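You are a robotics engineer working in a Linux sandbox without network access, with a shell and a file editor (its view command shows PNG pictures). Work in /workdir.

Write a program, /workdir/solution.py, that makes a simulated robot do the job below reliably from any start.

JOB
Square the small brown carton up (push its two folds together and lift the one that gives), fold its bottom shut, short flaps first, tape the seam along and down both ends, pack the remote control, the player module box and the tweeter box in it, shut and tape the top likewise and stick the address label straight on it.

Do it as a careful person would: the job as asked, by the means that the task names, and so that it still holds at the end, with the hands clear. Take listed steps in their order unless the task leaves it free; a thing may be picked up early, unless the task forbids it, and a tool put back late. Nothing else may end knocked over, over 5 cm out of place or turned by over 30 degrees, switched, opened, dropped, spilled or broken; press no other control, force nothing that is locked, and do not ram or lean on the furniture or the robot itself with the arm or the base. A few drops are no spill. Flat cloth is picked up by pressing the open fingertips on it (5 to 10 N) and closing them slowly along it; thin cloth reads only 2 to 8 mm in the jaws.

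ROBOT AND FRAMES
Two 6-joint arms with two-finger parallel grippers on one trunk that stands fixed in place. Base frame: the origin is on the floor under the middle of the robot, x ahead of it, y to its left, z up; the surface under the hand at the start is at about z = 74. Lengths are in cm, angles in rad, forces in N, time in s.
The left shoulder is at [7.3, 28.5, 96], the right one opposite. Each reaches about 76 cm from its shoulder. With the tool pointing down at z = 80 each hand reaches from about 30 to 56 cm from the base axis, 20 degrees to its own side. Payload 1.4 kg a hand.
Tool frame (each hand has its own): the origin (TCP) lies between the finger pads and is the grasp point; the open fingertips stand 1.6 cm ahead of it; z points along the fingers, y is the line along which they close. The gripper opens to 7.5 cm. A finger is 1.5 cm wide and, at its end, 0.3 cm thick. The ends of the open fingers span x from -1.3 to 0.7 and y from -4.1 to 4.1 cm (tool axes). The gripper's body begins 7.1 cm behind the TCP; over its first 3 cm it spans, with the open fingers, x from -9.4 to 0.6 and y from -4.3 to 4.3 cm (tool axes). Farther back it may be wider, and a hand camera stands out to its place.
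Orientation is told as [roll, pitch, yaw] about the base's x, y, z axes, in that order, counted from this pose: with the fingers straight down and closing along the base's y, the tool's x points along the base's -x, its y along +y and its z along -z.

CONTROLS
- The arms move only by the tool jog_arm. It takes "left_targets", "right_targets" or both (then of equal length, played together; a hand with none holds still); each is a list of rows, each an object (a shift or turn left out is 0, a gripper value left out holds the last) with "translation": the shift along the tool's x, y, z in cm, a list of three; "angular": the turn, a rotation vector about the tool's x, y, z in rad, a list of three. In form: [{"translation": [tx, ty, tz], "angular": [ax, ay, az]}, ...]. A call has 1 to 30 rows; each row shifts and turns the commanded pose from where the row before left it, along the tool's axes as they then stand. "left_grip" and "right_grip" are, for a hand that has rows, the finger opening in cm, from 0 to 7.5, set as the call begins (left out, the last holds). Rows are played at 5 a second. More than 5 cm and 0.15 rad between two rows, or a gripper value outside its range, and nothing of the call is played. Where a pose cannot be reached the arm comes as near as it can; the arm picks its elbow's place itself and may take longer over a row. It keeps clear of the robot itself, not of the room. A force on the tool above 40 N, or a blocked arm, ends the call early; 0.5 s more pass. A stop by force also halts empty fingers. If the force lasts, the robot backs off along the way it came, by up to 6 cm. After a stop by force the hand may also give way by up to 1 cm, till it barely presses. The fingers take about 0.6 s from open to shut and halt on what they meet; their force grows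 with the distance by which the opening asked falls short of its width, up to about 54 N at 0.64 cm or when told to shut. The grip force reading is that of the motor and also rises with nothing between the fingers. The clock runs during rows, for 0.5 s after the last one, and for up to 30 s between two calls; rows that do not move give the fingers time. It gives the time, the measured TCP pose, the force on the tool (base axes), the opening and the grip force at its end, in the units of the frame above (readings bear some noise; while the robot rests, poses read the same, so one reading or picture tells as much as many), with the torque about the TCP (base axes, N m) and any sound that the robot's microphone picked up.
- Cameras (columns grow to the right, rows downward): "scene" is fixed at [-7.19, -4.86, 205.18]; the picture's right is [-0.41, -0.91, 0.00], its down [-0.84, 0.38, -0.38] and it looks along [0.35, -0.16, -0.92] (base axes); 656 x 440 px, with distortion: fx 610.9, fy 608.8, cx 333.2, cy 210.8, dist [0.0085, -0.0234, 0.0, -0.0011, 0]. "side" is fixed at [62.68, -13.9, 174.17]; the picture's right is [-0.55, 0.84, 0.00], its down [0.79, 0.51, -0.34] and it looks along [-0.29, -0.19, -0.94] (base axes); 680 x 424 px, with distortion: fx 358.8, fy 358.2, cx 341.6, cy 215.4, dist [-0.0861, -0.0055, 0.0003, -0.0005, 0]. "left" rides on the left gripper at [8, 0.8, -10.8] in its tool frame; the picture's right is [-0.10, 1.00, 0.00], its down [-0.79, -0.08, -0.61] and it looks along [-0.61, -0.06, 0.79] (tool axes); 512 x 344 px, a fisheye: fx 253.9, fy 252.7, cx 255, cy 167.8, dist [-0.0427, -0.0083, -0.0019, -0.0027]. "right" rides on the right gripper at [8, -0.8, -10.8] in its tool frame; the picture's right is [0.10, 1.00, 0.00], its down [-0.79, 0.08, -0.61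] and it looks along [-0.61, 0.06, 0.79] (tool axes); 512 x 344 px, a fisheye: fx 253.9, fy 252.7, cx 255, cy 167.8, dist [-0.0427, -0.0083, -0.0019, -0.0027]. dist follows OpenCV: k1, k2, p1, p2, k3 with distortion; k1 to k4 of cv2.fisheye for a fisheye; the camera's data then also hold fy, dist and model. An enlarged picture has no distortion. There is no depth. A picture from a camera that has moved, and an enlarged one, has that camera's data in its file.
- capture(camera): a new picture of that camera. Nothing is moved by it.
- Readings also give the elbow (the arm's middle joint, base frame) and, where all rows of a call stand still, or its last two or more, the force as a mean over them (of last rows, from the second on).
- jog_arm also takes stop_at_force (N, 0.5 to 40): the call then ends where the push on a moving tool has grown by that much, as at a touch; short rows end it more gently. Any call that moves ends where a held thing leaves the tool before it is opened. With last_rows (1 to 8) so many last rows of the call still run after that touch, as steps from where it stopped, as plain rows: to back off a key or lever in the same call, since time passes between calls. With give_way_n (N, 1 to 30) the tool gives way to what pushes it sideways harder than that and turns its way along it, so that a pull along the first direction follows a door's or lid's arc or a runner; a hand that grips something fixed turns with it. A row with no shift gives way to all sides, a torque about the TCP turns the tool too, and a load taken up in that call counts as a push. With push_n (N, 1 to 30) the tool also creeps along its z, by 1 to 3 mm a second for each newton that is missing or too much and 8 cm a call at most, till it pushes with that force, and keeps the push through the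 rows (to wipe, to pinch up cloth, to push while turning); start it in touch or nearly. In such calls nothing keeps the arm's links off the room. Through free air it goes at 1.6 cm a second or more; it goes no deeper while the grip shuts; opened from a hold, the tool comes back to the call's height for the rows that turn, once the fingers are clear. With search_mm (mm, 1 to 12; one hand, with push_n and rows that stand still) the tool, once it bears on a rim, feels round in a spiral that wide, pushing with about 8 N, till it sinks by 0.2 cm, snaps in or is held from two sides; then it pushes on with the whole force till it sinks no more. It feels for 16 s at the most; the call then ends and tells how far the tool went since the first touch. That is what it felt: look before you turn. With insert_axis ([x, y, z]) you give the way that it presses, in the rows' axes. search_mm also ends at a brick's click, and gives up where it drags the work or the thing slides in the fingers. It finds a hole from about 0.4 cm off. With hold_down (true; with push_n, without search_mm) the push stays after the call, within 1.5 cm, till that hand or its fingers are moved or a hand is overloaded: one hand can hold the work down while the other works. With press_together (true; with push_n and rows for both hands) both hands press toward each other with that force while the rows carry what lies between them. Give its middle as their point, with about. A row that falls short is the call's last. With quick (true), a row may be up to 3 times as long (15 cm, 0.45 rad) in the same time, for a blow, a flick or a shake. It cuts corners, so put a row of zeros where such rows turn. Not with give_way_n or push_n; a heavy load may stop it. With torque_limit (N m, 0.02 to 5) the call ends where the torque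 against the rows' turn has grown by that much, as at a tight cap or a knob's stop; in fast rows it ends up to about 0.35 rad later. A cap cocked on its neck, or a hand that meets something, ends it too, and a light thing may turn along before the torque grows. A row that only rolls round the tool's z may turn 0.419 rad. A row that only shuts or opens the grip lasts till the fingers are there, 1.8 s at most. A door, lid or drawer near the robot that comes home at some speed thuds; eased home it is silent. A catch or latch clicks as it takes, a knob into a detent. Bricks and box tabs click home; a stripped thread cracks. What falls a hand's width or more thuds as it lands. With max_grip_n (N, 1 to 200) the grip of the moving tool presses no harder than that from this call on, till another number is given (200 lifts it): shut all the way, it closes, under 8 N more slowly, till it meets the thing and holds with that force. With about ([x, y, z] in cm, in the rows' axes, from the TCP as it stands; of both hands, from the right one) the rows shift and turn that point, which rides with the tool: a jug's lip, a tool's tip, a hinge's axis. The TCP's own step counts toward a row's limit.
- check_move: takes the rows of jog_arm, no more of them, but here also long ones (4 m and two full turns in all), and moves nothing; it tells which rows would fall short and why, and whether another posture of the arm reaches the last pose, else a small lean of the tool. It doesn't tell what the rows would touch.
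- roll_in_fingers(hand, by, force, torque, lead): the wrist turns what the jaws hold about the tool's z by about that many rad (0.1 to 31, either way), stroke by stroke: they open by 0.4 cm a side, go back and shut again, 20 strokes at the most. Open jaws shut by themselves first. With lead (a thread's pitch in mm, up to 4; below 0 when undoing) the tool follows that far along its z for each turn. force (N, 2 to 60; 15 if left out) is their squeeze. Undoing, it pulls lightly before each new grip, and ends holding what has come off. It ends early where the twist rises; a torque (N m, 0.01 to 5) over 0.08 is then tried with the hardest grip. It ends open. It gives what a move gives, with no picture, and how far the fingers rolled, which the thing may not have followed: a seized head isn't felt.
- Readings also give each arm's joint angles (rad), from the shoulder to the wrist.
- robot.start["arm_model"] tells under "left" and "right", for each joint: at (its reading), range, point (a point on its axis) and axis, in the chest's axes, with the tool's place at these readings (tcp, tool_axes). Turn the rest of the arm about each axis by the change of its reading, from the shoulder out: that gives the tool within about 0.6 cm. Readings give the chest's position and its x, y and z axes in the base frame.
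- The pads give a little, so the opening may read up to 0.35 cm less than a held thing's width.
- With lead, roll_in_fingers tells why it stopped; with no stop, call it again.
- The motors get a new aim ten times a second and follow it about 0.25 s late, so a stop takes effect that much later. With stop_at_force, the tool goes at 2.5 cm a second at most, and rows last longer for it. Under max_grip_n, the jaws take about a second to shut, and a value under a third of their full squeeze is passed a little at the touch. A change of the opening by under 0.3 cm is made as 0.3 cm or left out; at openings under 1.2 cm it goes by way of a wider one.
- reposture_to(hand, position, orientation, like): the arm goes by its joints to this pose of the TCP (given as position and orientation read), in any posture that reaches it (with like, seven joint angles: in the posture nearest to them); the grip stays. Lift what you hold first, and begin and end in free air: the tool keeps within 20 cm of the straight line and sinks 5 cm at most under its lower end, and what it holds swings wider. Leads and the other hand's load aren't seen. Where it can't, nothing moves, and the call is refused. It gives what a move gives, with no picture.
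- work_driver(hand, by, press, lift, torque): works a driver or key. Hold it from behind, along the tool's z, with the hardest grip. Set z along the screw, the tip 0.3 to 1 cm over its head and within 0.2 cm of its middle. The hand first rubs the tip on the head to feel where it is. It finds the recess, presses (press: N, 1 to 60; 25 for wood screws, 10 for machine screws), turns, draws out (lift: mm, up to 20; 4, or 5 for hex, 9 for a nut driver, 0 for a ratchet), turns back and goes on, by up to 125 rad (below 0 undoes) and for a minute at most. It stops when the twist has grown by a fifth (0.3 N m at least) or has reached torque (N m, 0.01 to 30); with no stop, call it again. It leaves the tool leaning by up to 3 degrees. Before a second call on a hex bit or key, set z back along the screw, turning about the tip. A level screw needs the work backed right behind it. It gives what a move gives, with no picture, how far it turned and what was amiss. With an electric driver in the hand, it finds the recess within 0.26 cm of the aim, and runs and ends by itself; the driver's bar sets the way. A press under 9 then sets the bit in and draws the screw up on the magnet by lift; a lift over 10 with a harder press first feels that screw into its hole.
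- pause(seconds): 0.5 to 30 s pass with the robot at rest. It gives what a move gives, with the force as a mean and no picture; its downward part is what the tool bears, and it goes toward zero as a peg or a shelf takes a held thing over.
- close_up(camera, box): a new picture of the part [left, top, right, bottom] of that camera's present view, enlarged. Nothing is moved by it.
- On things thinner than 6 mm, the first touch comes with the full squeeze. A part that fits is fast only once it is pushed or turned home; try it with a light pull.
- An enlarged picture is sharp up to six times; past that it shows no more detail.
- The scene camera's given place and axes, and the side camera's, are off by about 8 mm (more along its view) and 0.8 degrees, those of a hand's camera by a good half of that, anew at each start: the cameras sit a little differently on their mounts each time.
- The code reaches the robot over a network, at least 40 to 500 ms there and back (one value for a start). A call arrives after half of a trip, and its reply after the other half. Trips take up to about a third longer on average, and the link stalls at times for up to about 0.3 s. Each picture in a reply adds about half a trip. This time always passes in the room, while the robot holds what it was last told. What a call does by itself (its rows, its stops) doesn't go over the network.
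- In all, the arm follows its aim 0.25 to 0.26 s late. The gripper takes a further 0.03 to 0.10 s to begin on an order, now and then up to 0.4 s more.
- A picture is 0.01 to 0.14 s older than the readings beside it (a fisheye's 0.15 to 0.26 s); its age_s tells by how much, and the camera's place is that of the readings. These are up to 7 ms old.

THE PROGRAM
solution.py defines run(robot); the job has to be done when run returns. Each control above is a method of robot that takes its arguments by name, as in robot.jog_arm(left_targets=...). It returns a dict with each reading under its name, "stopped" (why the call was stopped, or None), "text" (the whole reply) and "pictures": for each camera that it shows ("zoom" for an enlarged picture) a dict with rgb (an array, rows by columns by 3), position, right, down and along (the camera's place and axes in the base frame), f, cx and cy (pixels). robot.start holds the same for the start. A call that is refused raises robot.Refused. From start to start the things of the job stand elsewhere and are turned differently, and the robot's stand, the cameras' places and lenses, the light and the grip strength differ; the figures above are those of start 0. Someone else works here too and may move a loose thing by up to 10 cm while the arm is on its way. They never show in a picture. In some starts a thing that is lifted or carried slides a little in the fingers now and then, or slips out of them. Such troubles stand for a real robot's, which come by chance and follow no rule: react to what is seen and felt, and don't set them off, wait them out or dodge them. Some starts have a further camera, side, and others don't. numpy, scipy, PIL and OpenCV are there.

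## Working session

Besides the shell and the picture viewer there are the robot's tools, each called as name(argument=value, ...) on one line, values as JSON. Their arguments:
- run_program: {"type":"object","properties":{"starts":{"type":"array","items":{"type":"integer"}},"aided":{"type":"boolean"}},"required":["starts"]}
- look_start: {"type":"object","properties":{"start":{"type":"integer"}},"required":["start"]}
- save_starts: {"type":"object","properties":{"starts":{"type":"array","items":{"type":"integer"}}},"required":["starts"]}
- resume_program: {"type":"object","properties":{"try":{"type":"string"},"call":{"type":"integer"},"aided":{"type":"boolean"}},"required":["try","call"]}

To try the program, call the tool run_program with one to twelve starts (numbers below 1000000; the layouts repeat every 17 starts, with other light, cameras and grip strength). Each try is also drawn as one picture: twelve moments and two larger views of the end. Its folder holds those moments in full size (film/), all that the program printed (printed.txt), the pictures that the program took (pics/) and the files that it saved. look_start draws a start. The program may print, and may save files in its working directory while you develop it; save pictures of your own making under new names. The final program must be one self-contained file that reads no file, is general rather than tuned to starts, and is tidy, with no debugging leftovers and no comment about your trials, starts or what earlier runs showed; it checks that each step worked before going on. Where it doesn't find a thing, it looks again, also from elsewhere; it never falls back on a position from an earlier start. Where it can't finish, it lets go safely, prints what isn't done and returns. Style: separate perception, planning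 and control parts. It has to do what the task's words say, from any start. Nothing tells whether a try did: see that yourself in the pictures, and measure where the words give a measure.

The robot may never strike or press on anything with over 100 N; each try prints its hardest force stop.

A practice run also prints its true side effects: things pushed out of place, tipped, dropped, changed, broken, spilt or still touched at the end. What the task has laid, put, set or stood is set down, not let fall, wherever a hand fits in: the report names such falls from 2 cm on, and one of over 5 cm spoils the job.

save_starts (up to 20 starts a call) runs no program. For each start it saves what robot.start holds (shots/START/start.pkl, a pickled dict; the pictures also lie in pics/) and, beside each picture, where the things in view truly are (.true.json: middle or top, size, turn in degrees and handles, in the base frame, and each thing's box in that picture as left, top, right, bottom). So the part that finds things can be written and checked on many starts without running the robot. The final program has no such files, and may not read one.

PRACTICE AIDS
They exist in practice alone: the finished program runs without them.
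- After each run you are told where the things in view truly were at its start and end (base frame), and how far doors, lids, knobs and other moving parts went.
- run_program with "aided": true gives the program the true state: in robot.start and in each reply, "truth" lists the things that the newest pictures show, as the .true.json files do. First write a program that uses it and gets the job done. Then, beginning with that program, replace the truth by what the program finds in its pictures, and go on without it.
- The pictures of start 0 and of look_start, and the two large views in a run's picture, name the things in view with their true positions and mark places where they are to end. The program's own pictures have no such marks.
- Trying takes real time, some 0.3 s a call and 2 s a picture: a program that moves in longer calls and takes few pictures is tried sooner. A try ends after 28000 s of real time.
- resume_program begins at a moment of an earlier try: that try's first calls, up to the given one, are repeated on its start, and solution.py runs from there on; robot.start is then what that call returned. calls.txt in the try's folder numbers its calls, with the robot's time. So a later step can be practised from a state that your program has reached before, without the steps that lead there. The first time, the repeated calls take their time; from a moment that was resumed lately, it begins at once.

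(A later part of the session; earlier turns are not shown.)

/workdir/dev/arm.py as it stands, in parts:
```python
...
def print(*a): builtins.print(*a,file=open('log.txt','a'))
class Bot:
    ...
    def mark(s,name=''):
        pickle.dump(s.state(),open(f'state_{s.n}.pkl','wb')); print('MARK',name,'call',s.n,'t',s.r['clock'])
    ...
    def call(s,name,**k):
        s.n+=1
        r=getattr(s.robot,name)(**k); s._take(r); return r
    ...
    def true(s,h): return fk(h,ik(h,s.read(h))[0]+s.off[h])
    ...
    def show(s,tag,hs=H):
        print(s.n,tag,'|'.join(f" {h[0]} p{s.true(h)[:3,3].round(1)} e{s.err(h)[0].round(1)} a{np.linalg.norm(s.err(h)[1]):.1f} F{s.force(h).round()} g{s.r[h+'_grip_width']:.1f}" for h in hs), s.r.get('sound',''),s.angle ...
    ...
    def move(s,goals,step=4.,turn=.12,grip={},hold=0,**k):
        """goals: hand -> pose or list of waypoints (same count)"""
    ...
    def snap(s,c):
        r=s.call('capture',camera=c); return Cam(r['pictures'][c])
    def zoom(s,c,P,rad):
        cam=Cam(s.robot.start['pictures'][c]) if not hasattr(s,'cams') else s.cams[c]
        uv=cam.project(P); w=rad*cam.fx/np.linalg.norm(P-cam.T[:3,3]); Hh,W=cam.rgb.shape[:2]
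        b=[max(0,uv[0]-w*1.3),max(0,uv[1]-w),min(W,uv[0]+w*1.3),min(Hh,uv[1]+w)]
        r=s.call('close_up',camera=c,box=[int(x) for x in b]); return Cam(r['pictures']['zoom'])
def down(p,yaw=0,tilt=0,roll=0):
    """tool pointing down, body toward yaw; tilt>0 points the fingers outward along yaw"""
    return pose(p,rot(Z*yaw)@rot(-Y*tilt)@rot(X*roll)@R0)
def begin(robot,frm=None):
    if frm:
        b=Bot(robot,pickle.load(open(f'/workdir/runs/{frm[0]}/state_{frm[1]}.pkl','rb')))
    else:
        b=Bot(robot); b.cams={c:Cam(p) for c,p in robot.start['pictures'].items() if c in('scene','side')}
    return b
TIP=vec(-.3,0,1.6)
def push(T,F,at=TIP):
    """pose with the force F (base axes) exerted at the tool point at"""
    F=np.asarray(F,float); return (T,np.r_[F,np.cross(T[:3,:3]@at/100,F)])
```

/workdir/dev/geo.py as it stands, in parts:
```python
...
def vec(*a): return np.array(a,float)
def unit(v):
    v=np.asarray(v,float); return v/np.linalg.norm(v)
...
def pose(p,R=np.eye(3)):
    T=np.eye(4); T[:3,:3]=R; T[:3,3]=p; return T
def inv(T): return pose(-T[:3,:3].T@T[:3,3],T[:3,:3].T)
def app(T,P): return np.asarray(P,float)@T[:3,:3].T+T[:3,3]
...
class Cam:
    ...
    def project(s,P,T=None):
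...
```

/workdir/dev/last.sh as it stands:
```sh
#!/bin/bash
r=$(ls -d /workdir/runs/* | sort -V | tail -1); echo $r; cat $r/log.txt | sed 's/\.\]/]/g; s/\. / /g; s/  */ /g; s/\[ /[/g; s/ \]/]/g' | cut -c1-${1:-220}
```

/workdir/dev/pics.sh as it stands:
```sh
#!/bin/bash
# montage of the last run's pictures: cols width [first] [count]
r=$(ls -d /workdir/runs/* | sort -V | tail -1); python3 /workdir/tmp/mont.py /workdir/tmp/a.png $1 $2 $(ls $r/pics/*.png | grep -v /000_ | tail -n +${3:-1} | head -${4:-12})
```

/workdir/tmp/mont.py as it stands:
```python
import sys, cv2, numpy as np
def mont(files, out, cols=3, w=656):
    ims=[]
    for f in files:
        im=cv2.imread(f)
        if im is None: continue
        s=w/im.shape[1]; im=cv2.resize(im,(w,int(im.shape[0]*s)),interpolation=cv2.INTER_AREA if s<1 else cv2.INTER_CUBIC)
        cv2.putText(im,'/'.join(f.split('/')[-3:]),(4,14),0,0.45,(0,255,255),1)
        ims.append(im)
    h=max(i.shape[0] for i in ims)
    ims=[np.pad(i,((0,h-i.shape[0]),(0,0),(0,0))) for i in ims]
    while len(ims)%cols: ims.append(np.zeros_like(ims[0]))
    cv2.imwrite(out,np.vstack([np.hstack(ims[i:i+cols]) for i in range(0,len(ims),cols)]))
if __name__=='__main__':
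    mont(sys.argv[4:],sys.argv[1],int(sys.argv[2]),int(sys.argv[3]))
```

View /workdir/start0/pics/000_scene.png

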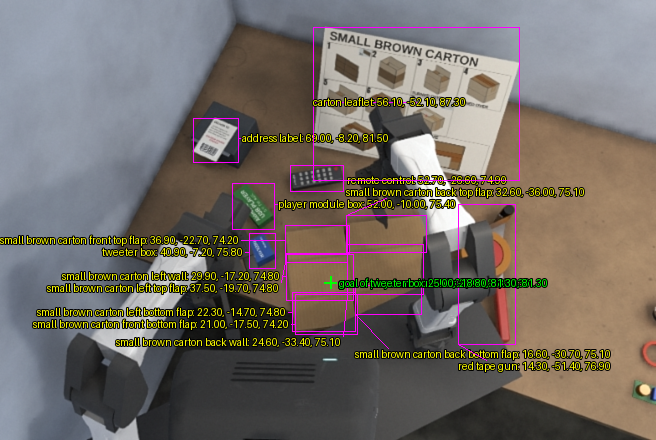

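```bash
cd /workdir; cat runs/012_start12/log.txt | tail -20; ls runs/012_start12 runs/012_start12/pics; python3 -c "
import pickle
M=pickle.load(open('tmp/M.pkl','rb'))
for k,v in M[12].items(): print(k,v)
"
```

```text
35 near 0  l p[42.8  9.3 76. ] e[0.2 0.  0.1] a0.3 F[-4.  2.  0.] g0.0| r p[ 31.7 -23.5  75.7] e[ 0.1 -0.1 -0.1] a0.3 F[-5. -1.  1.] g0.0  Lw=2 Rw=2
41 30 N  l p[42.3  8.  76. ] e[-0.5 -1.9  0.1] a3.8 F[ 8. 26.  1.] g0.0| r p[ 32.3 -22.5  76.8] e[ 1.   1.5 -0. ] a4.6 F[ -9. -25.  -0.] g0.0  Lw=2 Rw=2
[34.4, -16.6, 75.1]
46 near 1  l p[42.7 10.  75.9] e[ 0.2 -0.   0.1] a0.2 F[-1.  2. -2.] g0.0| r p[ 32.  -23.4  75.7] e[ 0.1 -0.1 -0.1] a0.4 F[-1. -0.  1.] g0.0  Lw=2 Rw=2
52 30 N  l p[42.  9. 76.] e[-0.7 -1.8  0.2] a3.4 F[11. 26.  0.] g0.0| r p[ 32.9 -22.3  76.9] e[1.2 1.7 0.1] a5.4 F[ -6. -24.   1.] g0.0  Lw=6 Rw=6
[34.9, -16.3, 74.9]
MARK gave call 52 t 98.4
runs/012_start12:
calls.txt
film
film.png
hist.pkl
log.txt
pics
printed.txt
solution.py
state_52.pkl

runs/012_start12/pics:
042_scene.json
042_scene.png
045_zoom.json
045_zoom.png
047_zoom.json
047_zoom.png
072_right.json
072_right.png
073_left.json
073_left.png
074_scene.json
074_scene.png
remote control {'name': 'remote control', 'centre': [46.0, 34.4, 74.9], 'size': [4.2, 12.5, 1.9], 'yaw': -169.0, 'tilt': 0, 'foot_top_z': [74.0, 75.9], 'box': [222, 111, 314, 155]}
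small brown carton inside {'name': 'small brown carton inside', 'top': [45.6, 2.7, 81.3], 'size': [18.8, 12.8], 'yaw': -110.0}
player module box {'name': 'player module box', 'centre': [35.8, 23.0, 75.4], 'size': [10.5, 4.2, 2.8], 'yaw': 163.0, 'tilt': 0, 'foot_top_z': [74.0, 76.8], 'box': [148, 29, 198, 119]}
tweeter box {'name': 'tweeter box', 'centre': [35.4, 35.7, 75.8], 'size': [5.6, 5.2, 3.6], 'yaw': 145.0, 'tilt': 0, 'foot_top_z': [74.0, 77.6], 'box': [243, 33, 310, 99]}
address label {'name': 'address label', 'centre': [55.7, 22.3, 81.5], 'size': [6.2, 10.0, 0.0], 'yaw': -79.0, 'tilt': 0, 'foot_top_z': [81.4, 81.6], 'box': [187, 189, 221, 235]}
small brown carton back bottom flap {'name': 'small brown carton back bottom flap', 'centre': [37.0, -9.1, 75.1], 'handles': [[33.4, -11.2, 75.1]], 'moves': 'turns', 'axis': [-0.34, -0.94, 0.0], 'pivot': [40.4, -10.3, 75.1], 'now': 0.0, 'shut_open': [90.0, 0.0], 'box': [5, 72, 79, 148]}
small brown carton right bottom flap {'name': 'small brown carton right bottom flap', 'centre': [36.4, -12.1, 74.4], 'handles': [[34.6, -9.1, 74.3]], 'moves': 'turns', 'axis': [0.33, 0.94, -0.03], 'pivot': [39.7, -13.3, 74.4], 'now': -0.0, 'shut_open': [90.0, 0.0], 'box': [23, 91, 49, 111]}
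small brown carton front bottom flap {'name': 'small brown carton front bottom flap', 'centre': [41.7, 4.1, 74.2], 'handles': [[40.2, 8.0, 74.2]], 'moves': 'turns', 'axis': [0.34, 0.94, 0.0], 'pivot': [45.1, 2.9, 74.2], 'now': 0.0, 'shut_open': [90.0, 0.0], 'box': [43, 83, 140, 155]}
small brown carton left bottom flap {'name': 'small brown carton left bottom flap', 'centre': [43.1, 6.8, 74.8], 'handles': [[39.8, 5.6, 74.9]], 'moves': 'turns', 'axis': [-0.33, -0.94, 0.03], 'pivot': [46.5, 5.6, 74.8], 'now': 0.0, 'shut_open': [90.0, 0.0], 'box': [64, 98, 138, 157]}
small brown carton back wall {'name': 'small brown carton back wall', 'centre': [44.9, -11.9, 75.1], 'moves': 'turns', 'axis': [-0.94, 0.34, 0.0], 'pivot': [41.6, -21.3, 74.9], 'now': 178.0, 'shut_open': [90.0, 0.0], 'box': [13, 110, 84, 177]}
small brown carton left wall {'name': 'small brown carton left wall', 'centre': [50.6, 4.1, 74.8], 'moves': 'turns', 'axis': [-0.94, 0.34, 0.0], 'pivot': [48.3, -2.5, 74.9], 'now': 2.0, 'shut_open': [90.0, 0.0], 'box': [71, 137, 138, 190]}
small brown carton back top flap {'name': 'small brown carton back top flap', 'centre': [52.8, -14.7, 75.1], 'handles': [[55.4, -15.6, 75.1]], 'moves': 'turns', 'axis': [0.34, 0.94, 0.0], 'pivot': [49.5, -13.5, 75.1], 'now': 0.0, 'shut_open': [90.0, 0.0], 'box': [26, 156, 86, 199]}
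small brown carton front top flap {'name': 'small brown carton front top flap', 'centre': [57.5, -1.5, 74.2], 'handles': [[60.1, -2.5, 74.2]], 'moves': 'turns', 'axis': [-0.34, -0.94, 0.0], 'pivot': [54.2, -0.3, 74.2], 'now': 0.0, 'shut_open': [90.0, 0.0]}
label feeder {'name': 'label feeder', 'centre': [58.9, 22.9, 77.7], 'size': [12.0, 11.8, 7.5], 'yaw': -79.0, 'tilt': 0, 'foot_top_z': [74.0, 81.5], 'box': [187, 168, 248, 248]}
small brown carton left top flap {'name': 'small brown carton left top flap', 'centre': [58.2, 1.4, 74.8], 'handles': [[60.7, 0.5, 74.8]], 'moves': 'turns', 'axis': [0.33, 0.94, -0.03], 'pivot': [54.8, 2.6, 74.8], 'now': 0.0, 'shut_open': [90.0, 0.0], 'box': [81, 176, 138, 208]}
red tape gun {'name': 'red tape gun', 'centre': [39.8, -39.8, 76.9], 'size': [30.7, 12.5, 5.8], 'yaw': 7.0, 'tilt': 0, 'foot_top_z': [74.0, 79.8], 'handles': [[30.7, -42.6, 76.9]], 'box': [-9, 122, 17, 197]}
small brown carton right wall {'name': 'small brown carton right wall', 'centre': [43.9, -14.8, 74.4], 'moves': 'turns', 'axis': [-0.94, 0.34, 0.0], 'pivot': [46.3, -8.1, 74.3], 'now': 2.0, 'shut_open': [90.0, 0.0]}
small brown carton right top flap {'name': 'small brown carton right top flap', 'centre': [51.4, -17.4, 74.4], 'handles': [[54.0, -18.3, 74.4]], 'moves': 'turns', 'axis': [-0.33, -0.94, 0.03], 'pivot': [48.1, -16.2, 74.4], 'now': -0.0, 'shut_open': [90.0, 0.0]}
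```

```bash
cd /workdir
cat > solution.py <<'E'
import sys; sys.path.insert(0,'/workdir/dev'); sys.dont_write_bytecode=True
from arm import *
FROM=('012_start12',52)
def frame(b):
    t=b.truth['C right wall']; ax=np.array(t['axis']); v=-unit([ax[0],ax[1],0]); u=np.cross(v,Z)
    return pose(vec(*t['pivot'][:2],74)-10*u,np.column_stack([u,v,Z]))
def run(robot):
    b=begin(robot,FROM)
    F=frame(b); u,v=F[:3,0],F[:3,1]; yaw=np.arctan2(v[1],v[0]); print(F[:3,3],yaw)
    def tip(h,uu,zz,lean):
        R=down([0,0,0],yaw,.0,lean)[:3,:3]; p=app(F,[uu,0,zz])
        return pose(p-R@TIP,R)
    for h in H: print(h,app(inv(F),app(b.true(h),TIP)))
    for th,f in((12,18),(20,10),(30,6),(45,4),(60,4),(75,4),(90,4),(100,4)):
        t=np.radians(th); c=vec(10+14.3*np.cos(t),.3+14.3*np.sin(t)); d=unit(c-[-10,.3]); D=d[0]*u+d[1]*Z
        b.move({'left':push(tip('left',-10.5,.3,-.4-.1*t),f*u*d[0]-Z),'right':push(tip('right',c[0]+.5,c[1]-.6-.5*t,0),-f*D)},step=1.5)
        b.show(f'{th}'); print('   ',[app(inv(F),app(b.true(h),TIP)).round(1) for h in H],app(inv(F),b.truth['C right wall']['pivot']))
        if th in(45,90): b.snap('scene')
        b.mark()
    b.snap('side')
    b.move({'right':push(tip('right',17,16,0),0*u)},step=1.5); b.show('free')
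    b.call('pause',seconds=5); b.show('later')
    b.snap('right'); b.snap('scene')
E
python3 dev/dry.py 12 | grep -v MARK | head
```

```text
[39.6  0.  74. ] -0.28379410920832787
left [-8.58  0.07  0.56]
right [23.15  0.12  1.29]
    [array([-14.5,   1.5,   0.4]), array([28.6, -1.3,  2. ])] [10.   0.   0.4]
    [array([-18.5,   2. ,   0.5]), array([31.4, -2.5,  4.2])] [10.   0.   0.4]
    [array([-20.5,   2.2,   0.7]), array([31.4, -3. ,  6.2])] [10.   0.   0.4]
    [array([-21.6,   2.2,   0.9]), array([29. , -3. ,  7.8])] [10.   0.   0.4]
    [array([-21.7,   2.2,   0.9]), array([25.5, -2.7,  8.1])] [10.   0.   0.4]
    [array([-21.8,   2.2,   0.9]), array([21.9, -2.6,  7.3])] [10.   0.   0.4]
    [array([-21.9,   2.2,   0.9]), array([18.7, -2.6,  5.6])] [10.   0.   0.4]
```

resume_program(try="012_start12", call=52, aided=true)

```text
start 12: the program ran to its end; ended at 122 s after 15 calls; force stops 0; side effects: pk carton left is still touched; picture: runs/013_start12/film.png
truly, at the start (base frame, cm): remote control middle [46.0, 34.4, 74.9], turned -169.0 degrees; small brown carton inside top [45.6, 2.7, 81.3], turned -110.0 degrees; player module box middle [35.8, 23.0, 75.4], turned 163.0 degrees; tweeter box middle [35.4, 35.7, 75.8], turned 145.0 degrees; address label middle [55.7, 22.3, 81.5], turned -79.0 degrees; small brown carton back bottom flap middle [37.0, -9.1, 75.1], turned to 0.0 degrees (shut 90.0, open 0.0); small brown carton right bottom flap middle [36.4, -12.1, 74.4], turned to -0.0 degrees (shut 90.0, open 0.0); small brown carton front bottom flap middle [41.7, 4.1, 74.2], turned to 0.0 degrees (shut 90.0, open 0.0); small brown carton left bottom flap middle [43.1, 6.8, 74.8], turned to 0.0 degrees (shut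 90.0, open 0.0); small brown carton back wall middle [44.9, -11.9, 75.1], turned to 178.0 degrees (shut 90.0, open 0.0); small brown carton left wall middle [50.6, 4.1, 74.8], turned to 2.0 degrees (shut 90.0, open 0.0); label feeder middle [58.9, 22.9, 77.7], turned -79.0 degrees; small brown carton back top flap middle [52.8, -14.7, 75.1], turned to 0.0 degrees (shut 90.0, open 0.0); small brown carton front top flap middle [57.5, -1.5, 74.2], turned to 0.0 degrees (shut 90.0, open 0.0); small brown carton left top flap middle [58.2, 1.4, 74.8], turned to 0.0 degrees (shut 90.0, open 0.0); red tape gun middle [39.8, -39.8, 76.9], turned 7.0 degrees
truly, at the end (base frame, cm): small brown carton middle [39.6, 0.4, 74.2], turned -107.0 degrees; remote control middle [46.0, 34.4, 74.9], turned -169.0 degrees; small brown carton inside top [35.6, 1.6, 81.3], turned -107.0 degrees; player module box middle [35.8, 23.0, 75.4], turned 163.0 degrees; tweeter box middle [35.4, 35.7, 75.8], turned 145.0 degrees; address label middle [55.7, 22.3, 81.5], turned -79.0 degrees; small brown carton left wall middle [41.1, 5.1, 79.3], turned to 42.7 degrees (shut 90.0, open 0.0); small brown carton back wall middle [36.6, -9.5, 84.1], turned to 137.3 degrees (shut 90.0, open 0.0); small brown carton left bottom flap middle [33.4, 7.5, 79.3], turned to 0.0 degrees (shut 90.0, open 0.0); small brown carton left top flap middle [48.7, 2.7, 79.2], turned to 1.3 degrees (shut 90.0, open 0.0); small brown carton right wall middle [35.1, -14.2, 79.0], turned to 42.7 degrees (shut 90.0, open 0.0); small brown carton back bottom flap middle [28.6, -7.0, 84.0], turned to 0.5 degrees (shut 90.0, open 0.0); small brown carton back top flap middle [44.6, -11.9, 84.1], turned to 0.0 degrees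 (shut 90.0, open 0.0); small brown carton front bottom flap middle [31.6, 2.8, 74.2], turned to 0.3 degrees (shut 90.0, open 0.0); small brown carton front top flap middle [47.6, -2.1, 74.2], turned to 0.9 degrees (shut 90.0, open 0.0); small brown carton right bottom flap middle [27.5, -11.9, 79.0], turned to -0.1 degrees (shut 90.0, open 0.0)
truly, parts that move: small brown carton back bottom flap turns from 90 (shut) to 0 (open) degrees: 0 at the start, 0 to 0.5 on the way, 0.5 at the end; small brown carton right bottom flap turns from 90 (shut) to 0 (open) degrees: -0 at the start, -0.1 to -0 on the way, -0.1 at the end; small brown carton front bottom flap turns from 90 (shut) to 0 (open) degrees: 0 at the start, 0 to 0.3 on the way, 0.3 at the end; small brown carton left bottom flap turns from 90 (shut) to 0 (open) degrees: 0 at the start, 0 to 0 on the way, 0 at the end; small brown carton back wall turns from 90 (shut) to 0 (open) degrees: 178 at the start, 82.4 to 178 on the way, 137.3 at the end; small brown carton left wall turns from 90 (shut) to 0 (open) degrees: 2 at the start, 2 to 97.6 on the way, 42.7 at the end; small brown carton back top flap turns from 90 (shut) to 0 (open) degrees: 0 at the start, 0 to 0 on the way, 0 at the end; small brown carton front top flap turns from 90 (shut) to 0 (open) degrees: 0 at the start, 0 to 0.9 on the way, 0.9 at the end
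```

```bash
cd /workdir; dev/last.sh; dev/pics.sh 3 500
```

```text
/workdir/runs/013_start12
[39.6 0 74] -0.28379410920832787
left [-8.57 0.06 0.56]
right [23.17 0.12 1.31]
53 12 l p[42.2 9.3 75.9] e[-0.3 -1.5 0.1] a2.1 F[4 14 1] g0.0| r p[33.3 -22.5 78] e[0.9 0.9 -0.1] a4.0 F[-2 -16 -0] g0.0 Lw=11
 [array([-9 , 0.2, 0.4]), array([23.3, 0.6, 2.5])] [10 0 0.4]
MARK call 53 t 100.2
54 20 l p[42.3 9.6 75.8] e[-0.1 -1.2 0.1] a1.0 F[5 5 0] g0.0| r p[33.3 -22.4 79.6] e[0.6 0.5 -0.4] a2.6 F[2 -8 -2] g0.0 Lw=13
 [array([-9.3, 0.2, 0.4]), array([23.2, 0.5, 4])] [10 0 0.4]
MARK call 54 t 101.7
55 30 l p[42.4 10 75.7] e[-0 -0.8 -0] a0.5 F[1 4 0] g0.0| r p[33 -21.8 81.7] e[0.1 0.1 -0.5] a0.8 F[-6 -7 -1] g0.0 Lw=8
 [array([-9.7, 0.2, 0.3]), array([22.7, 0 , 6.1])] [10 0 0.4]
MARK call 55 t 103.0
56 45 l p[42.7 10.6 75.7] e[0.2 -0.2 0] a0.9 F[2 2 -0] g0.0| r p[33.1 -20.5 84.5] e[-0.4 -0.8 -0.5] a2.0 F[-0 -5 -1] g0.0 Lw=6
 [array([-10.4, 0.3, 0.3]), array([21.5, -0.2, 8.9])] [10 0 0.4]
MARK call 57 t 104.4
58 60 l p[42.8 11.1 75.7] e[0.3 0.2 0] a0.9 F[-0 4 2] g0.0| r p[33 -19.1 86.9] e[-1.3 -2.3 -0.3] a5.4 F[-4 -9 1] g0.0 Lw=6
 [array([-10.8, 0.3, 0.3]), array([20.3, -0.7, 11.3])] [10 0 0.4]
MARK call 58 t 106.6
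59 75 l p[43 11.5 75.7] e[0.5 0.5 0] a1.5 F[-2 5 3] g0.0| r p[33.1 -17.7 88.5] e[-2.3 -4.2 0.1] a10.7 F[-7 -13 3] g0.0 Lw=14
 [array([-11.2, 0.3, 0.3]), array([19.1, -1.1, 12.9])] [10 0 0.4]
MARK call 59 t 108.1
60 90 l p[42.9 11.2 75.7] e[0.4 0.3 0.1] a1.7 F[-1 3 1] g0.0| r p[36.5 -10.1 88.7] e[0.2 -0.1 -0.2] a0.3 F[-4 -4 0] g0.0 Lw=84
 [array([-10.9, 0.4, 0.4]), array([10.6, 0.2, 13.1])] [10 0 0.4]
MARK call 61 t 109.7
62 100 l p[42.9 11.1 75.7] e[0.4 0.1 0.1] a1.0 F[6 3 0] g0.0| r p[37.3 -7.3 88.3] e[0.3 0.3 -0.2] a1.1 F[-9 -8 0] g0.0 Lt=3 Lw=98 Rw=98
 [array([-10.7, 0.4, 0.4]), array([7.6, 0.2, 12.7])] [8.78 0.27 0.4]
MARK call 62 t 111.6
64 free l p[42.5 10.3 75.8] e[-0 -0.7 0.2] a1.2 F[-1 2 1] g0.0| r p[34.8 -16.1 91.4] e[0.2 0.1 -0.2] a0.3 F[5 2 0] g0.0 Ft=1 Lt=1 Lw=43 Rw=43
65 later l p[42.5 10.3 75.8] e[-0 -0.7 0.2] a1.2 F[-0 1 0] g0.0| r p[34.8 -16.1 91.3] e[0.2 0.1 -0.3] a0.3 F[2 1 0] g0.0 Ft=1 Lt=1 Lw=43 Rw=43
```

View /workdir/tmp/a.png

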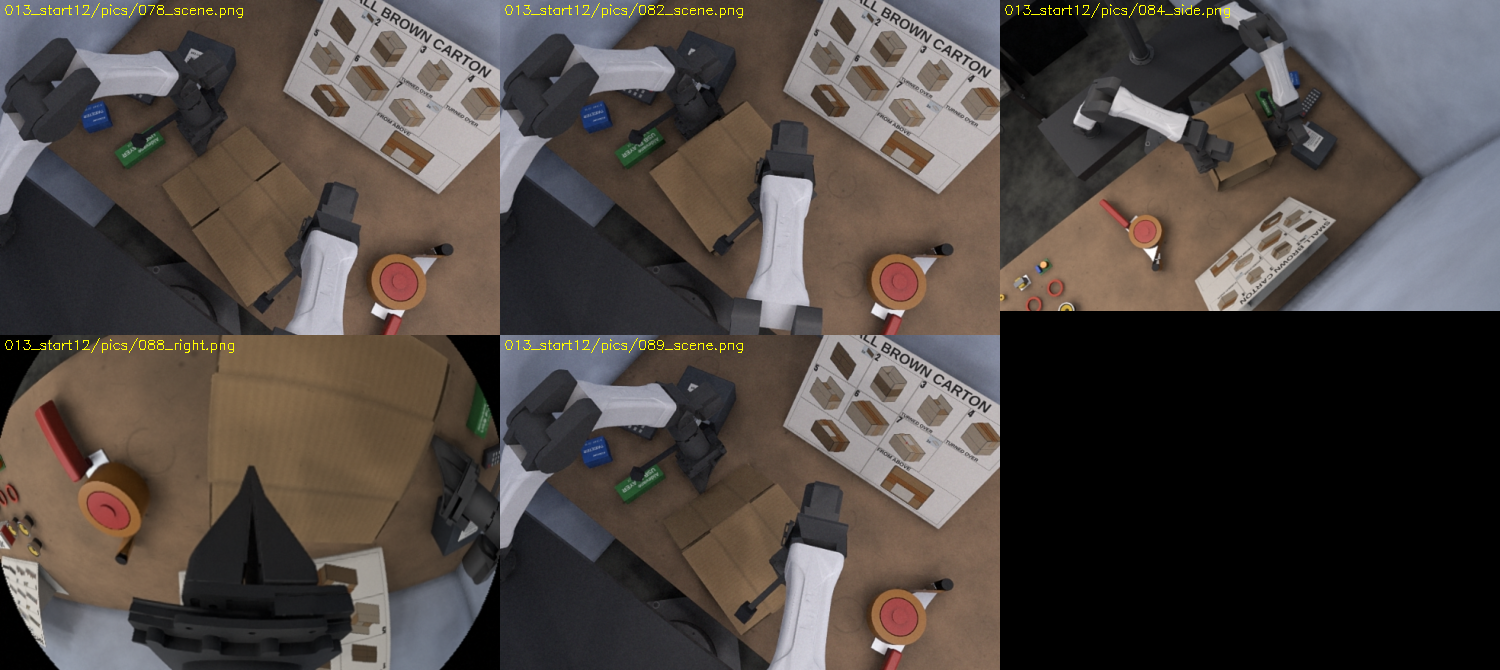

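```bash
cd /workdir
cat > solution.py <<'E'
import sys; sys.path.insert(0,'/workdir/dev'); sys.dont_write_bytecode=True
from arm import *
FROM=('008_start12',30)
def look(h,c,p,up):
    """tool pose that puts the hand camera at c looking at p"""
    s=1 if h=='left' else -1
    M=pose([8,.8*s,-10.8],np.column_stack([[-.1*s,1,0],[-.79,-.08*s,-.61],[-.61,-.06*s,.79]])); u,_,vt=np.linalg.svd(M[:3,:3]); M[:3,:3]=u@vt
    a=unit(np.asarray(p)-c); r=unit(np.cross(a,up)); return pose(c,np.column_stack([r,np.cross(a,r),a]))@inv(M)
def run(robot):
    b=begin(robot,FROM)
    print(b.true('right')[:3,3],b.true('left')[:3,3])
    b.move({'right':[down([36,-30,92],0)]},grip={'right':7.5})
    for p,yaw,tilt in (([44,-40,90],-.2,.5),([44,-42,84],-.2,.1),([48,-47,81],.9,.7),([52,-32,81],-.9,.7)):
        b.move({'right':[down([p[0],p[1],92],yaw,tilt),down(p,yaw,tilt)]}); b.show('v',['right'])
        c=b.snap('right'); P=vec(50,-39,77); uv=c.project(P); w=9*c.fx/np.linalg.norm(P-c.T[:3,3])
        box=[max(0,uv[0]-w),max(0,uv[1]-w*.75),min(512,uv[0]+w),min(344,uv[1]+w*.75)]
        if box[2]-box[0]>20 and box[3]-box[1]>20: b.call('close_up',camera='right',box=[int(x) for x in box])
        b.move({'right':down([p[0],p[1],92],yaw,tilt)})
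E
python3 dev/dry.py 12 | grep -v MARK | head
```

```text
[ 35.09 -15.89  86.88] [30.29 28.   98.84]
```

resume_program(try="008_start12", call=30, aided=true)

```text
start 12: the program ran to its end; ended at 82 s after 17 calls; force stops 0; side effects: none; picture: runs/014_start12/film.png
truly, at the start (base frame, cm): remote control middle [46.0, 34.4, 74.9], turned -169.0 degrees; small brown carton inside top [45.6, 2.7, 81.3], turned -110.0 degrees; player module box middle [35.8, 23.0, 75.4], turned 163.0 degrees; tweeter box middle [35.4, 35.7, 75.8], turned 145.0 degrees; address label middle [55.7, 22.3, 81.5], turned -79.0 degrees; small brown carton back bottom flap middle [37.0, -9.1, 75.1], turned to 0.0 degrees (shut 90.0, open 0.0); small brown carton right bottom flap middle [36.4, -12.1, 74.4], turned to -0.0 degrees (shut 90.0, open 0.0); small brown carton front bottom flap middle [41.7, 4.1, 74.2], turned to 0.0 degrees (shut 90.0, open 0.0); small brown carton left bottom flap middle [43.1, 6.8, 74.8], turned to 0.0 degrees (shut 90.0, open 0.0); small brown carton back wall middle [44.9, -11.9, 75.1], turned to 178.0 degrees (shut 90.0, open 0.0); small brown carton left wall middle [50.6, 4.1, 74.8], turned to 2.0 degrees (shut 90.0, open 0.0); label feeder middle [58.9, 22.9, 77.7], turned -79.0 degrees; small brown carton back top flap middle [52.8, -14.7, 75.1], turned to 0.0 degrees (shut 90.0, open 0.0); small brown carton front top flap middle [57.5, -1.5, 74.2], turned to 0.0 degrees (shut 90.0, open 0.0); small brown carton left top flap middle [58.2, 1.4, 74.8], turned to 0.0 degrees (shut 90.0, open 0.0); red tape gun middle [39.8, -39.8, 76.9], turned 7.0 degrees
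truly, at the end (base frame, cm): small brown carton middle [39.5, -0.5, 74.2], turned -108.0 degrees; remote control middle [46.0, 34.4, 74.9], turned -169.0 degrees; small brown carton inside top [35.5, 0.8, 81.3], turned -108.0 degrees; player module box middle [35.8, 23.0, 75.4], turned 163.0 degrees; tweeter box middle [35.4, 35.7, 75.8], turned 145.0 degrees; address label middle [55.7, 22.3, 81.5], turned -79.0 degrees; red tape gun middle [39.8, -39.8, 76.9], turned 7.0 degrees; small brown carton back top flap middle [43.0, -16.4, 75.1], turned to 0.0 degrees (shut 90.0, open 0.0); small brown carton back wall middle [35.1, -13.8, 75.1], turned to 178.0 degrees (shut 90.0, open 0.0); carton leaflet middle [75.5, -16.1, 87.3], turned -91.0 degrees; small brown carton front top flap middle [47.5, -3.2, 74.2], turned to 0.0 degrees (shut 90.0, open 0.0); small brown carton left bottom flap middle [32.9, 4.9, 74.8], turned to 0.0 degrees (shut 90.0, open 0.0); small brown carton back bottom flap middle [27.1, -11.1, 75.0], turned to 0.5 degrees (shut 90.0, open 0.0); small brown carton left top flap middle [48.1, -0.2, 74.8], turned to 0.0 degrees (shut 90.0, open 0.0); small brown carton front bottom flap middle [31.6, 2.1, 74.2], turned to 0.1 degrees (shut 90.0, open 0.0); label feeder middle [58.9, 22.9, 77.7], turned -79.0 degrees
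truly, parts that move: small brown carton back bottom flap turns from 90 (shut) to 0 (open) degrees: 0 at the start, 0 to 0.5 on the way, 0.5 at the end; small brown carton right bottom flap turns from 90 (shut) to 0 (open) degrees: -0 at the start, -0.1 to -0 on the way, -0.1 at the end; small brown carton front bottom flap turns from 90 (shut) to 0 (open) degrees: 0 at the start, 0 to 0.1 on the way, 0.1 at the end; small brown carton left bottom flap turns from 90 (shut) to 0 (open) degrees: 0 at the start, 0 to 0 on the way, 0 at the end; small brown carton back wall turns from 90 (shut) to 0 (open) degrees: 178 at the start, 178 to 178 on the way, 178 at the end; small brown carton left wall turns from 90 (shut) to 0 (open) degrees: 2 at the start, 2 to 2 on the way, 2 at the end; small brown carton back top flap turns from 90 (shut) to 0 (open) degrees: 0 at the start, 0 to 0 on the way, 0 at the end; small brown carton front top flap turns from 90 (shut) to 0 (open) degrees: 0 at the start, 0 to 0 on the way, 0 at the end
```

```bash
cd /workdir; dev/last.sh; dev/pics.sh 4 480
```

```text
/workdir/runs/014_start12
[35.07 -15.89 86.91] [30.29 28 98.84]
32 v r p[44.2 -39.9 90.1] e[0.2 0.1 0.1] a0.4 F[1 0 2] g7.5 Lw=2
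36 v r p[44.3 -41.8 84.1] e[0.3 0.2 0.1] a0.5 F[7 -3 -0] g7.5 Rw=2
40 v r p[48.3 -47 81] e[0.3 -0 0] a0.4 F[-0 -0 2] g7.5 Rw=2
44 v r p[52.2 -31.9 81.3] e[0.2 0.1 0.3] a0.5 F[-6 -1 2] g7.5 Rw=2
```

View /workdir/tmp/a.png

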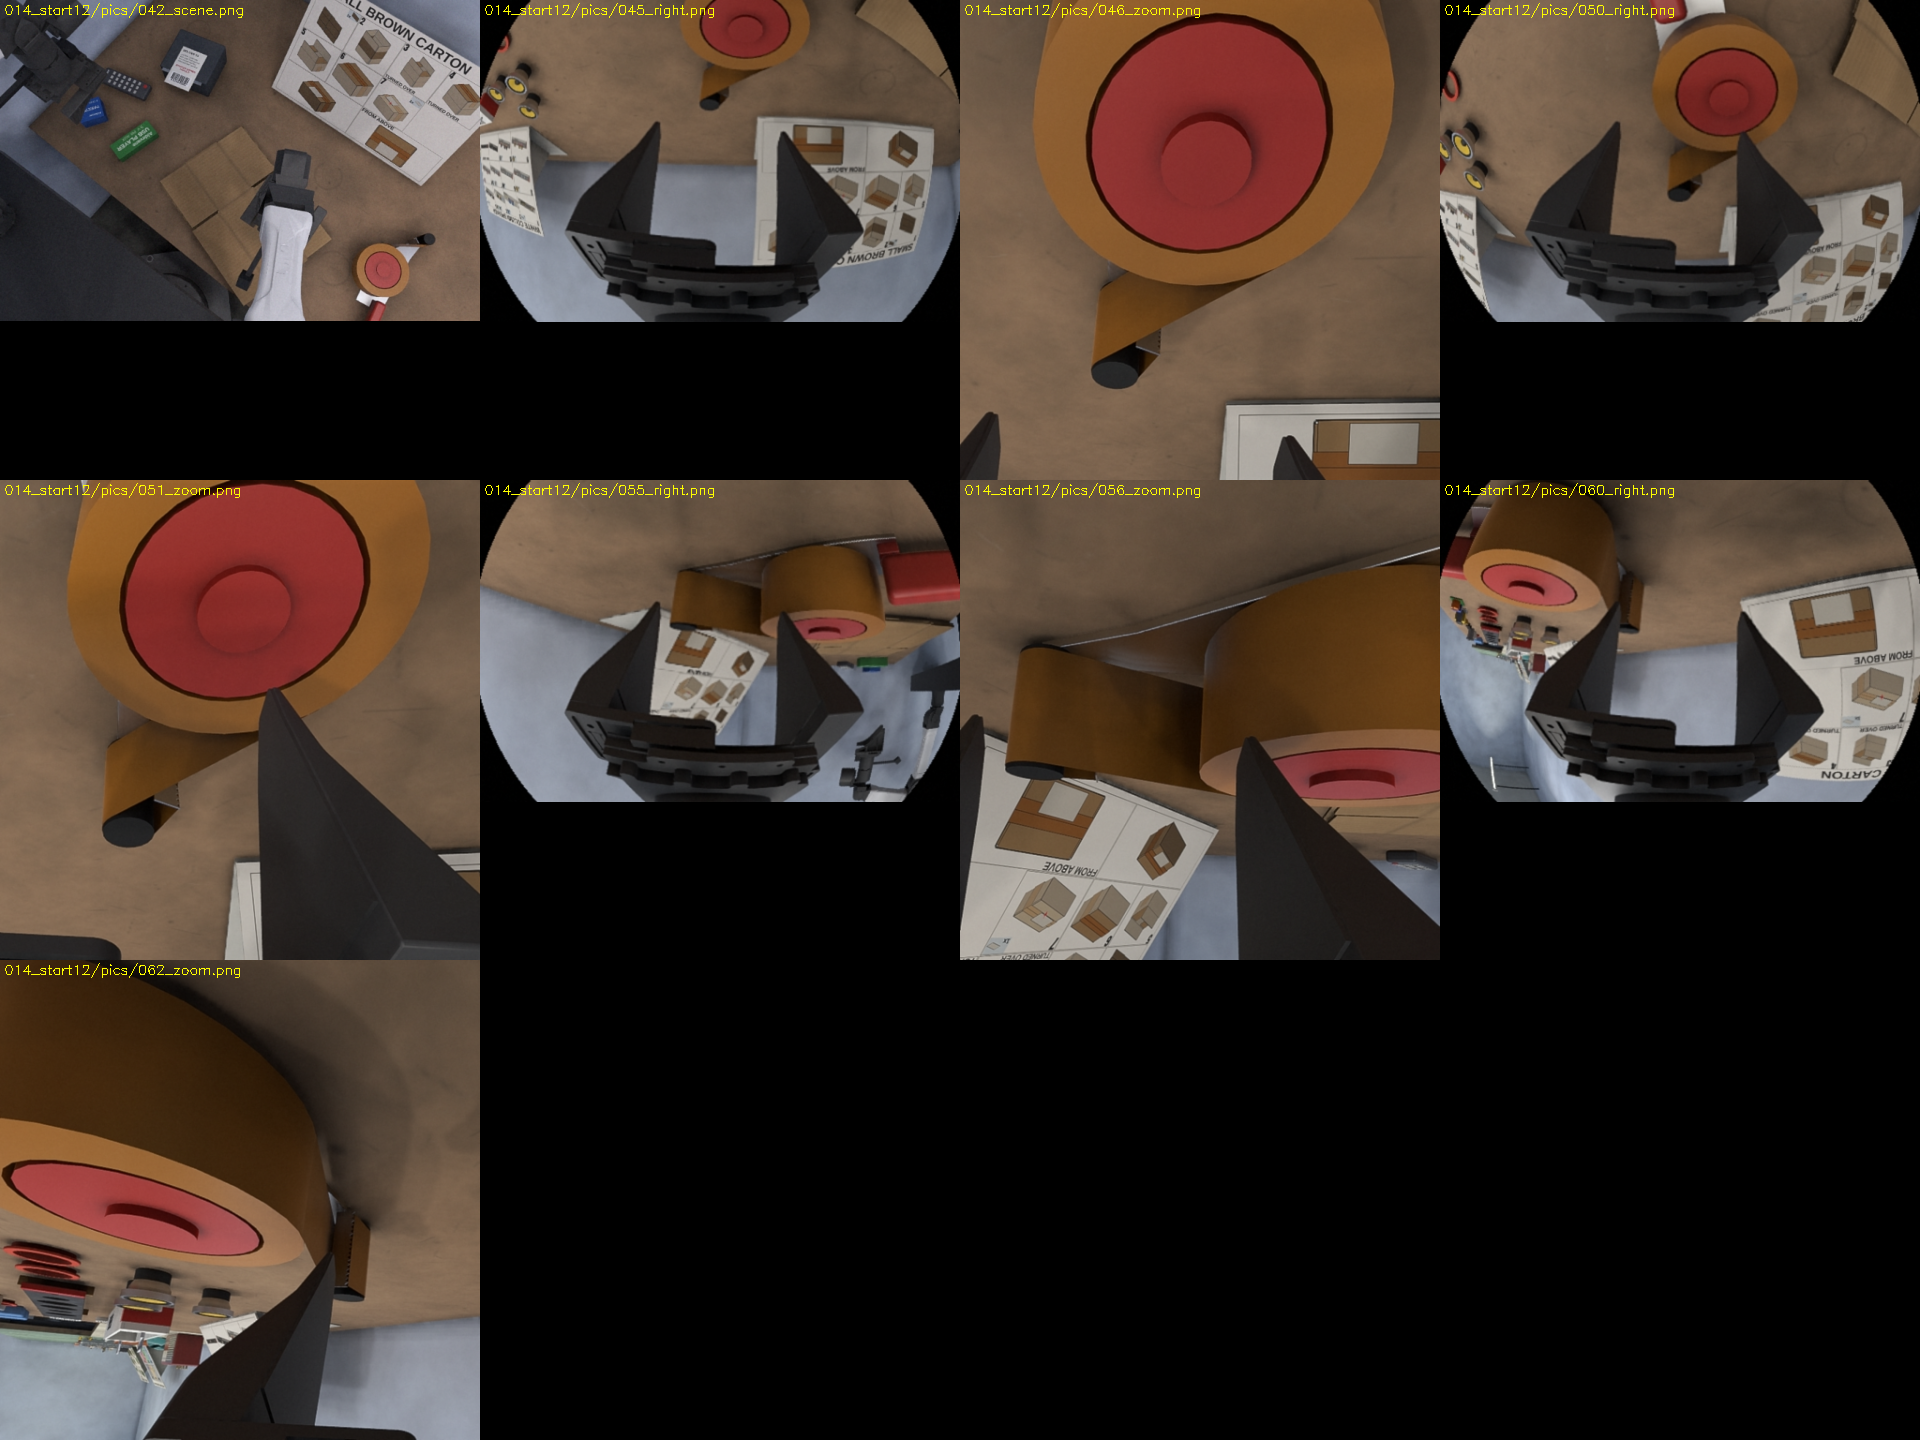

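```bash
cd /workdir; cat dev/dcal.py | head -60; cat tmp/mont.py; ls runs/005_start12/pics runs/002_start12/pics | tr '\n' ' '; cat runs/014_start12/pics/046_zoom.json
```

```text
# development calibration against the true carton pose
from geo import *
from scipy.optimize import least_squares
from scipy.ndimage import map_coordinates as mc
def feats(rgb):
    l=np.log(cv2.GaussianBlur(rgb.astype(np.float32),(0,0),.8)+4); R,G,B=l[...,0],l[...,1],l[...,2]
    return (G-B)-.3*(R-B), R-B, l.mean(-1)
def outline(F):
    segs=[((-10.1,-4.6),(-10.1,4.6),.0,.75,(-1,0)),((24.1,-4.6),(24.1,4.6),.45,1.3,(1,0))]
    for s in(1,-1):
        segs+=[((-9,s*11.9),(3,s*11.9),0,.4,(0,s)),((5,s*11.9),(23,s*11.9),.9,1.3,(0,s)),((-9.85,s*5.5),(-9.85,s*11),0,.75,(-1,0)),((23.85,s*5.5),(23.85,s*11),.45,1.3,(1,0))]
    P=[];Q=[];N=[]
    for a,b,z0,z1,n in segs:
        for t in np.linspace(0,1,int(np.hypot(a[0]-b[0],a[1]-b[1])*1.5)):
            p=np.array(a)*(1-t)+np.array(b)*t; P.append([*p,z0]);Q.append([*p,z1]);N.append([*n,0])
    return app(F,P),app(F,Q),np.array(N)@F[:3,:3].T
def match(c,ft,F,T,rng):
    y,sat,lum=ft; P0,P1,N=outline(F)
    facing=((T[:3,3]-P0)*N).sum(1)>0; P=np.where(facing[:,None],P0,P1)
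    uv=c.project(P,T); t=c.project(P+np.cross(N,Z)*.1,T)-uv; n=np.stack([t[:,1],-t[:,0]],1); n/=np.linalg.norm(n,axis=1,keepdims=True)
    n*=np.sign((n*(c.project(P+N*.1,T)-uv)).sum(1))[:,None]
    s=np.arange(-rng-4,rng+4.1,.5); S=uv[:,None]+n[:,None]*s[None,:,None]
    g=lambda im:mc(im,[S[...,1],S[...,0]],order=1,cval=-1)
    v=g(y); ok=(g(sat)>.25)
    k=np.r_[np.ones(7),0,-np.ones(7)]/7
    d=np.array([np.correlate(a,k,'same') for a in v]); okk=np.array([np.convolve(a,np.ones(15),'same')>14.5 for a in ok])
    d[~okk]=0; i=d.argmax(1); good=d.max(1)>.025
    return P[good],S[np.arange(len(S)),i][good],n[good]
def calibrate(h,data,F):
    mount=inv(data[0]['read'])@data[0]['cam'].T
    for d in data: d['q']=ik(h,d['read'])[0]; d['ft']=feats(d['cam'].rgb)
    model=lambda x,d: fk(h,d['q']+x[:6])@pose(x[6:9],rot(x[9:12]))@mount
    pri=np.r_[.005,.005,.005,.04,.04,.06,[.4]*3,[.008]*3]; x=np.zeros(12)
    for rng in (30,20,10,5,3):
        obs=[match(d['cam'],d['ft'],F,model(x,d),rng) for d in data]
        f=lambda x:np.r_[np.concatenate([((d['cam'].project(P,model(x,d))-E)*n).sum(1) for d,(P,E,n) in zip(data,obs)])*.3,x/pri]
        r=least_squares(f,x,loss='cauchy',f_scale=max(.7,rng/12)); x=r.x
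    print(h,'cal',np.degrees(x[:6]),x[6:9],np.degrees(x[9:]),'res',np.median(np.abs(r.fun[:-12])/.3).round(2),len(r.fun))
    return x[:6],pose(x[6:9],rot(x[9:12]))@mount
def flat_frame(truth):
    ins=truth['C inside']; return pose([*ins['top'][:2],74],rot(Z*np.radians(ins['yaw'])))@pose([0,4.2,0])
import sys, cv2, numpy as np
def mont(files, out, cols=3, w=656):
    ims=[]
    for f in files:
        im=cv2.imread(f)
        if im is None: continue
        s=w/im.shape[1]; im=cv2.resize(im,(w,int(im.shape[0]*s)),interpolation=cv2.INTER_AREA if s<1 else cv2.INTER_CUBIC)
        cv2.putText(im,'/'.join(f.split('/')[-3:]),(4,14),0,0.45,(0,255,255),1)
        ims.append(im)
    h=max(i.shape[0] for i in ims)
    ims=[np.pad(i,((0,h-i.shape[0]),(0,0),(0,0))) for i in ims]
    while len(ims)%cols: ims.append(np.zeros_like(ims[0]))
    cv2.imwrite(out,np.vstack([np.hstack(ims[i:i+cols]) for i in range(0,len(ims),cols)]))
if __name__=='__main__':
    mont(sys.argv[4:],sys.argv[1],int(sys.argv[2]),int(sys.argv[3]))
runs/002_start12/pics: 000_left.json 000_left.png 000_right.json 000_right.png 000_scene.json 000_scene.png 000_side.json 000_side.png 001_zoom.json 001_zoom.png 002_zoom.json 002_zoom.png 003_zoom.json 003_zoom.png 004_zoom.json 004_zoom.png  runs/005_start12/pics: 000_left.json 000_left.png 000_right.json 000_right.png 000_scene.json 000_scene.png 000_side.json 000_side.png 008_right.json 008_right.png 011_right.json 011_right.png 013_right.json 013_right.png 016_right.json 016_right.png 018_right.json 018_right.png 021_right.json 021_right.png 023_right.json 023_right.png 026_right.json 026_right.png 028_right.json 028_right.png 031_right.json 031_right.png 033_right.json 033_right.png 036_right.json 036_right.png 038_right.json 038_right.png 041_right.json 041_right.png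 043_right.json 043_right.png 046_right.json 046_right.png 048_right.json 048_right.png 051_right.json 051_right.png 053_right.json 053_right.png 056_right.json 056_right.png 059_right.json 059_right.png 061_right.json 061_right.png 064_right.json 064_right.png 066_right.json 066_right.png {"position": [31.88, -37.63, 95.7], "right": [0.1753, 0.9844, -0.0146], "down": [0.4103, -0.0596, 0.91], "along": [0.8949, -0.1656, -0.4143], "f": 579.0, "cx": 188.3, "cy": 529.6, "age_s": 0.18}
```

```bash
cd /workdir; cat > solution.py <<'E'
import sys; sys.path.insert(0,'/workdir/dev'); sys.dont_write_bytecode=True
from arm import *
FROM=('008_start12',30)
def run(robot):
    b=begin(robot,FROM)
    b.move({'right':[down([36,-10,95],0.5)]},grip={'right':7.5})
    c=b.zoom('side',vec(39.8,-39.8,77),16); pickle.dump(c,open('gun.pkl','wb'))
    c=b.zoom('side',vec(52,-38,77),6); pickle.dump(c,open('gun2.pkl','wb'))
E
cat > tmp/rect.py <<'E'
import sys,pickle; sys.path.insert(0,'/workdir/dev')
from geo import *
def rect(c,F,xr,yr,z,s=30):
    xs=np.arange(xr[0],xr[1],1/s); ys=np.arange(yr[1],yr[0],-1/s); Xg,Yg=np.meshgrid(xs,ys)
    uv=c.project(app(F,np.stack([Xg,Yg,Xg*0+z],-1))).astype(np.float32)
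    im=cv2.remap(c.rgb[...,::-1].copy(),uv[...,0],uv[...,1],cv2.INTER_CUBIC)
    for x in range(int(xr[0])+1,int(xr[1])+1):
        for y in range(int(yr[0])+1,int(yr[1])+1):
            p=(int((x-xr[0])*s),int((yr[1]-y)*s)); cv2.circle(im,p,2 if x%5==0 and y%5==0 else 0,(0,255,255) if x%5==0 and y%5==0 else (255,255,0),-1)
    return im
E
```

```text
(no output)
```

resume_program(try="008_start12", call=30, aided=true)

```text
start 12: the program ran to its end; ended at 59 s after 3 calls; force stops 0; side effects: none; picture: runs/015_start12/film.png
truly, at the start (base frame, cm): remote control middle [46.0, 34.4, 74.9], turned -169.0 degrees; small brown carton inside top [45.6, 2.7, 81.3], turned -110.0 degrees; player module box middle [35.8, 23.0, 75.4], turned 163.0 degrees; tweeter box middle [35.4, 35.7, 75.8], turned 145.0 degrees; address label middle [55.7, 22.3, 81.5], turned -79.0 degrees; small brown carton back bottom flap middle [37.0, -9.1, 75.1], turned to 0.0 degrees (shut 90.0, open 0.0); small brown carton right bottom flap middle [36.4, -12.1, 74.4], turned to -0.0 degrees (shut 90.0, open 0.0); small brown carton front bottom flap middle [41.7, 4.1, 74.2], turned to 0.0 degrees (shut 90.0, open 0.0); small brown carton left bottom flap middle [43.1, 6.8, 74.8], turned to 0.0 degrees (shut 90.0, open 0.0); small brown carton back wall middle [44.9, -11.9, 75.1], turned to 178.0 degrees (shut 90.0, open 0.0); small brown carton left wall middle [50.6, 4.1, 74.8], turned to 2.0 degrees (shut 90.0, open 0.0); label feeder middle [58.9, 22.9, 77.7], turned -79.0 degrees; small brown carton back top flap middle [52.8, -14.7, 75.1], turned to 0.0 degrees (shut 90.0, open 0.0); small brown carton front top flap middle [57.5, -1.5, 74.2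], turned to 0.0 degrees (shut 90.0, open 0.0); small brown carton left top flap middle [58.2, 1.4, 74.8], turned to 0.0 degrees (shut 90.0, open 0.0); red tape gun middle [39.8, -39.8, 76.9], turned 7.0 degrees
truly, at the end (base frame, cm): small brown carton middle [39.5, -0.5, 74.2], turned -108.0 degrees; remote control middle [46.0, 34.4, 74.9], turned -169.0 degrees; small brown carton inside top [35.5, 0.8, 81.3], turned -108.0 degrees; player module box middle [35.8, 23.0, 75.4], turned 163.0 degrees; tweeter box middle [35.4, 35.7, 75.8], turned 145.0 degrees; address label middle [55.7, 22.3, 81.5], turned -79.0 degrees; small brown carton back wall middle [35.1, -13.8, 75.1], turned to 178.0 degrees (shut 90.0, open 0.0); small brown carton back bottom flap middle [27.1, -11.1, 75.0], turned to 0.5 degrees (shut 90.0, open 0.0); small brown carton back top flap middle [43.0, -16.4, 75.1], turned to 0.0 degrees (shut 90.0, open 0.0); small brown carton left wall middle [40.5, 2.3, 74.8], turned to 2.0 degrees (shut 90.0, open 0.0); small brown carton front bottom flap middle [31.6, 2.1, 74.2], turned to 0.1 degrees (shut 90.0, open 0.0); small brown carton front top flap middle [47.5, -3.2, 74.2], turned to 0.0 degrees (shut 90.0, open 0.0); small brown carton left bottom flap middle [32.9, 4.9, 74.8], turned to 0.0 degrees (shut 90.0, open 0.0); small brown carton left top flap middle [48.1, -0.2, 74.8], turned to 0.0 degrees (shut 90.0, open 0.0); red tape gun middle [39.8, -39.8, 76.9], turned 7.0 degrees; label feeder middle [58.9, 22.9, 77.7], turned -79.0 degrees
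truly, parts that move: small brown carton back bottom flap turns from 90 (shut) to 0 (open) degrees: 0 at the start, 0 to 0.5 on the way, 0.5 at the end; small brown carton right bottom flap turns from 90 (shut) to 0 (open) degrees: -0 at the start, -0 to -0 on the way, -0 at the end; small brown carton front bottom flap turns from 90 (shut) to 0 (open) degrees: 0 at the start, 0 to 0.1 on the way, 0.1 at the end; small brown carton left bottom flap turns from 90 (shut) to 0 (open) degrees: 0 at the start, 0 to 0 on the way, 0 at the end; small brown carton back wall turns from 90 (shut) to 0 (open) degrees: 178 at the start, 178 to 178 on the way, 178 at the end; small brown carton left wall turns from 90 (shut) to 0 (open) degrees: 2 at the start, 2 to 2 on the way, 2 at the end; small brown carton back top flap turns from 90 (shut) to 0 (open) degrees: 0 at the start, 0 to 0 on the way, 0 at the end; small brown carton front top flap turns from 90 (shut) to 0 (open) degrees: 0 at the start, 0 to 0 on the way, 0 at the end
```

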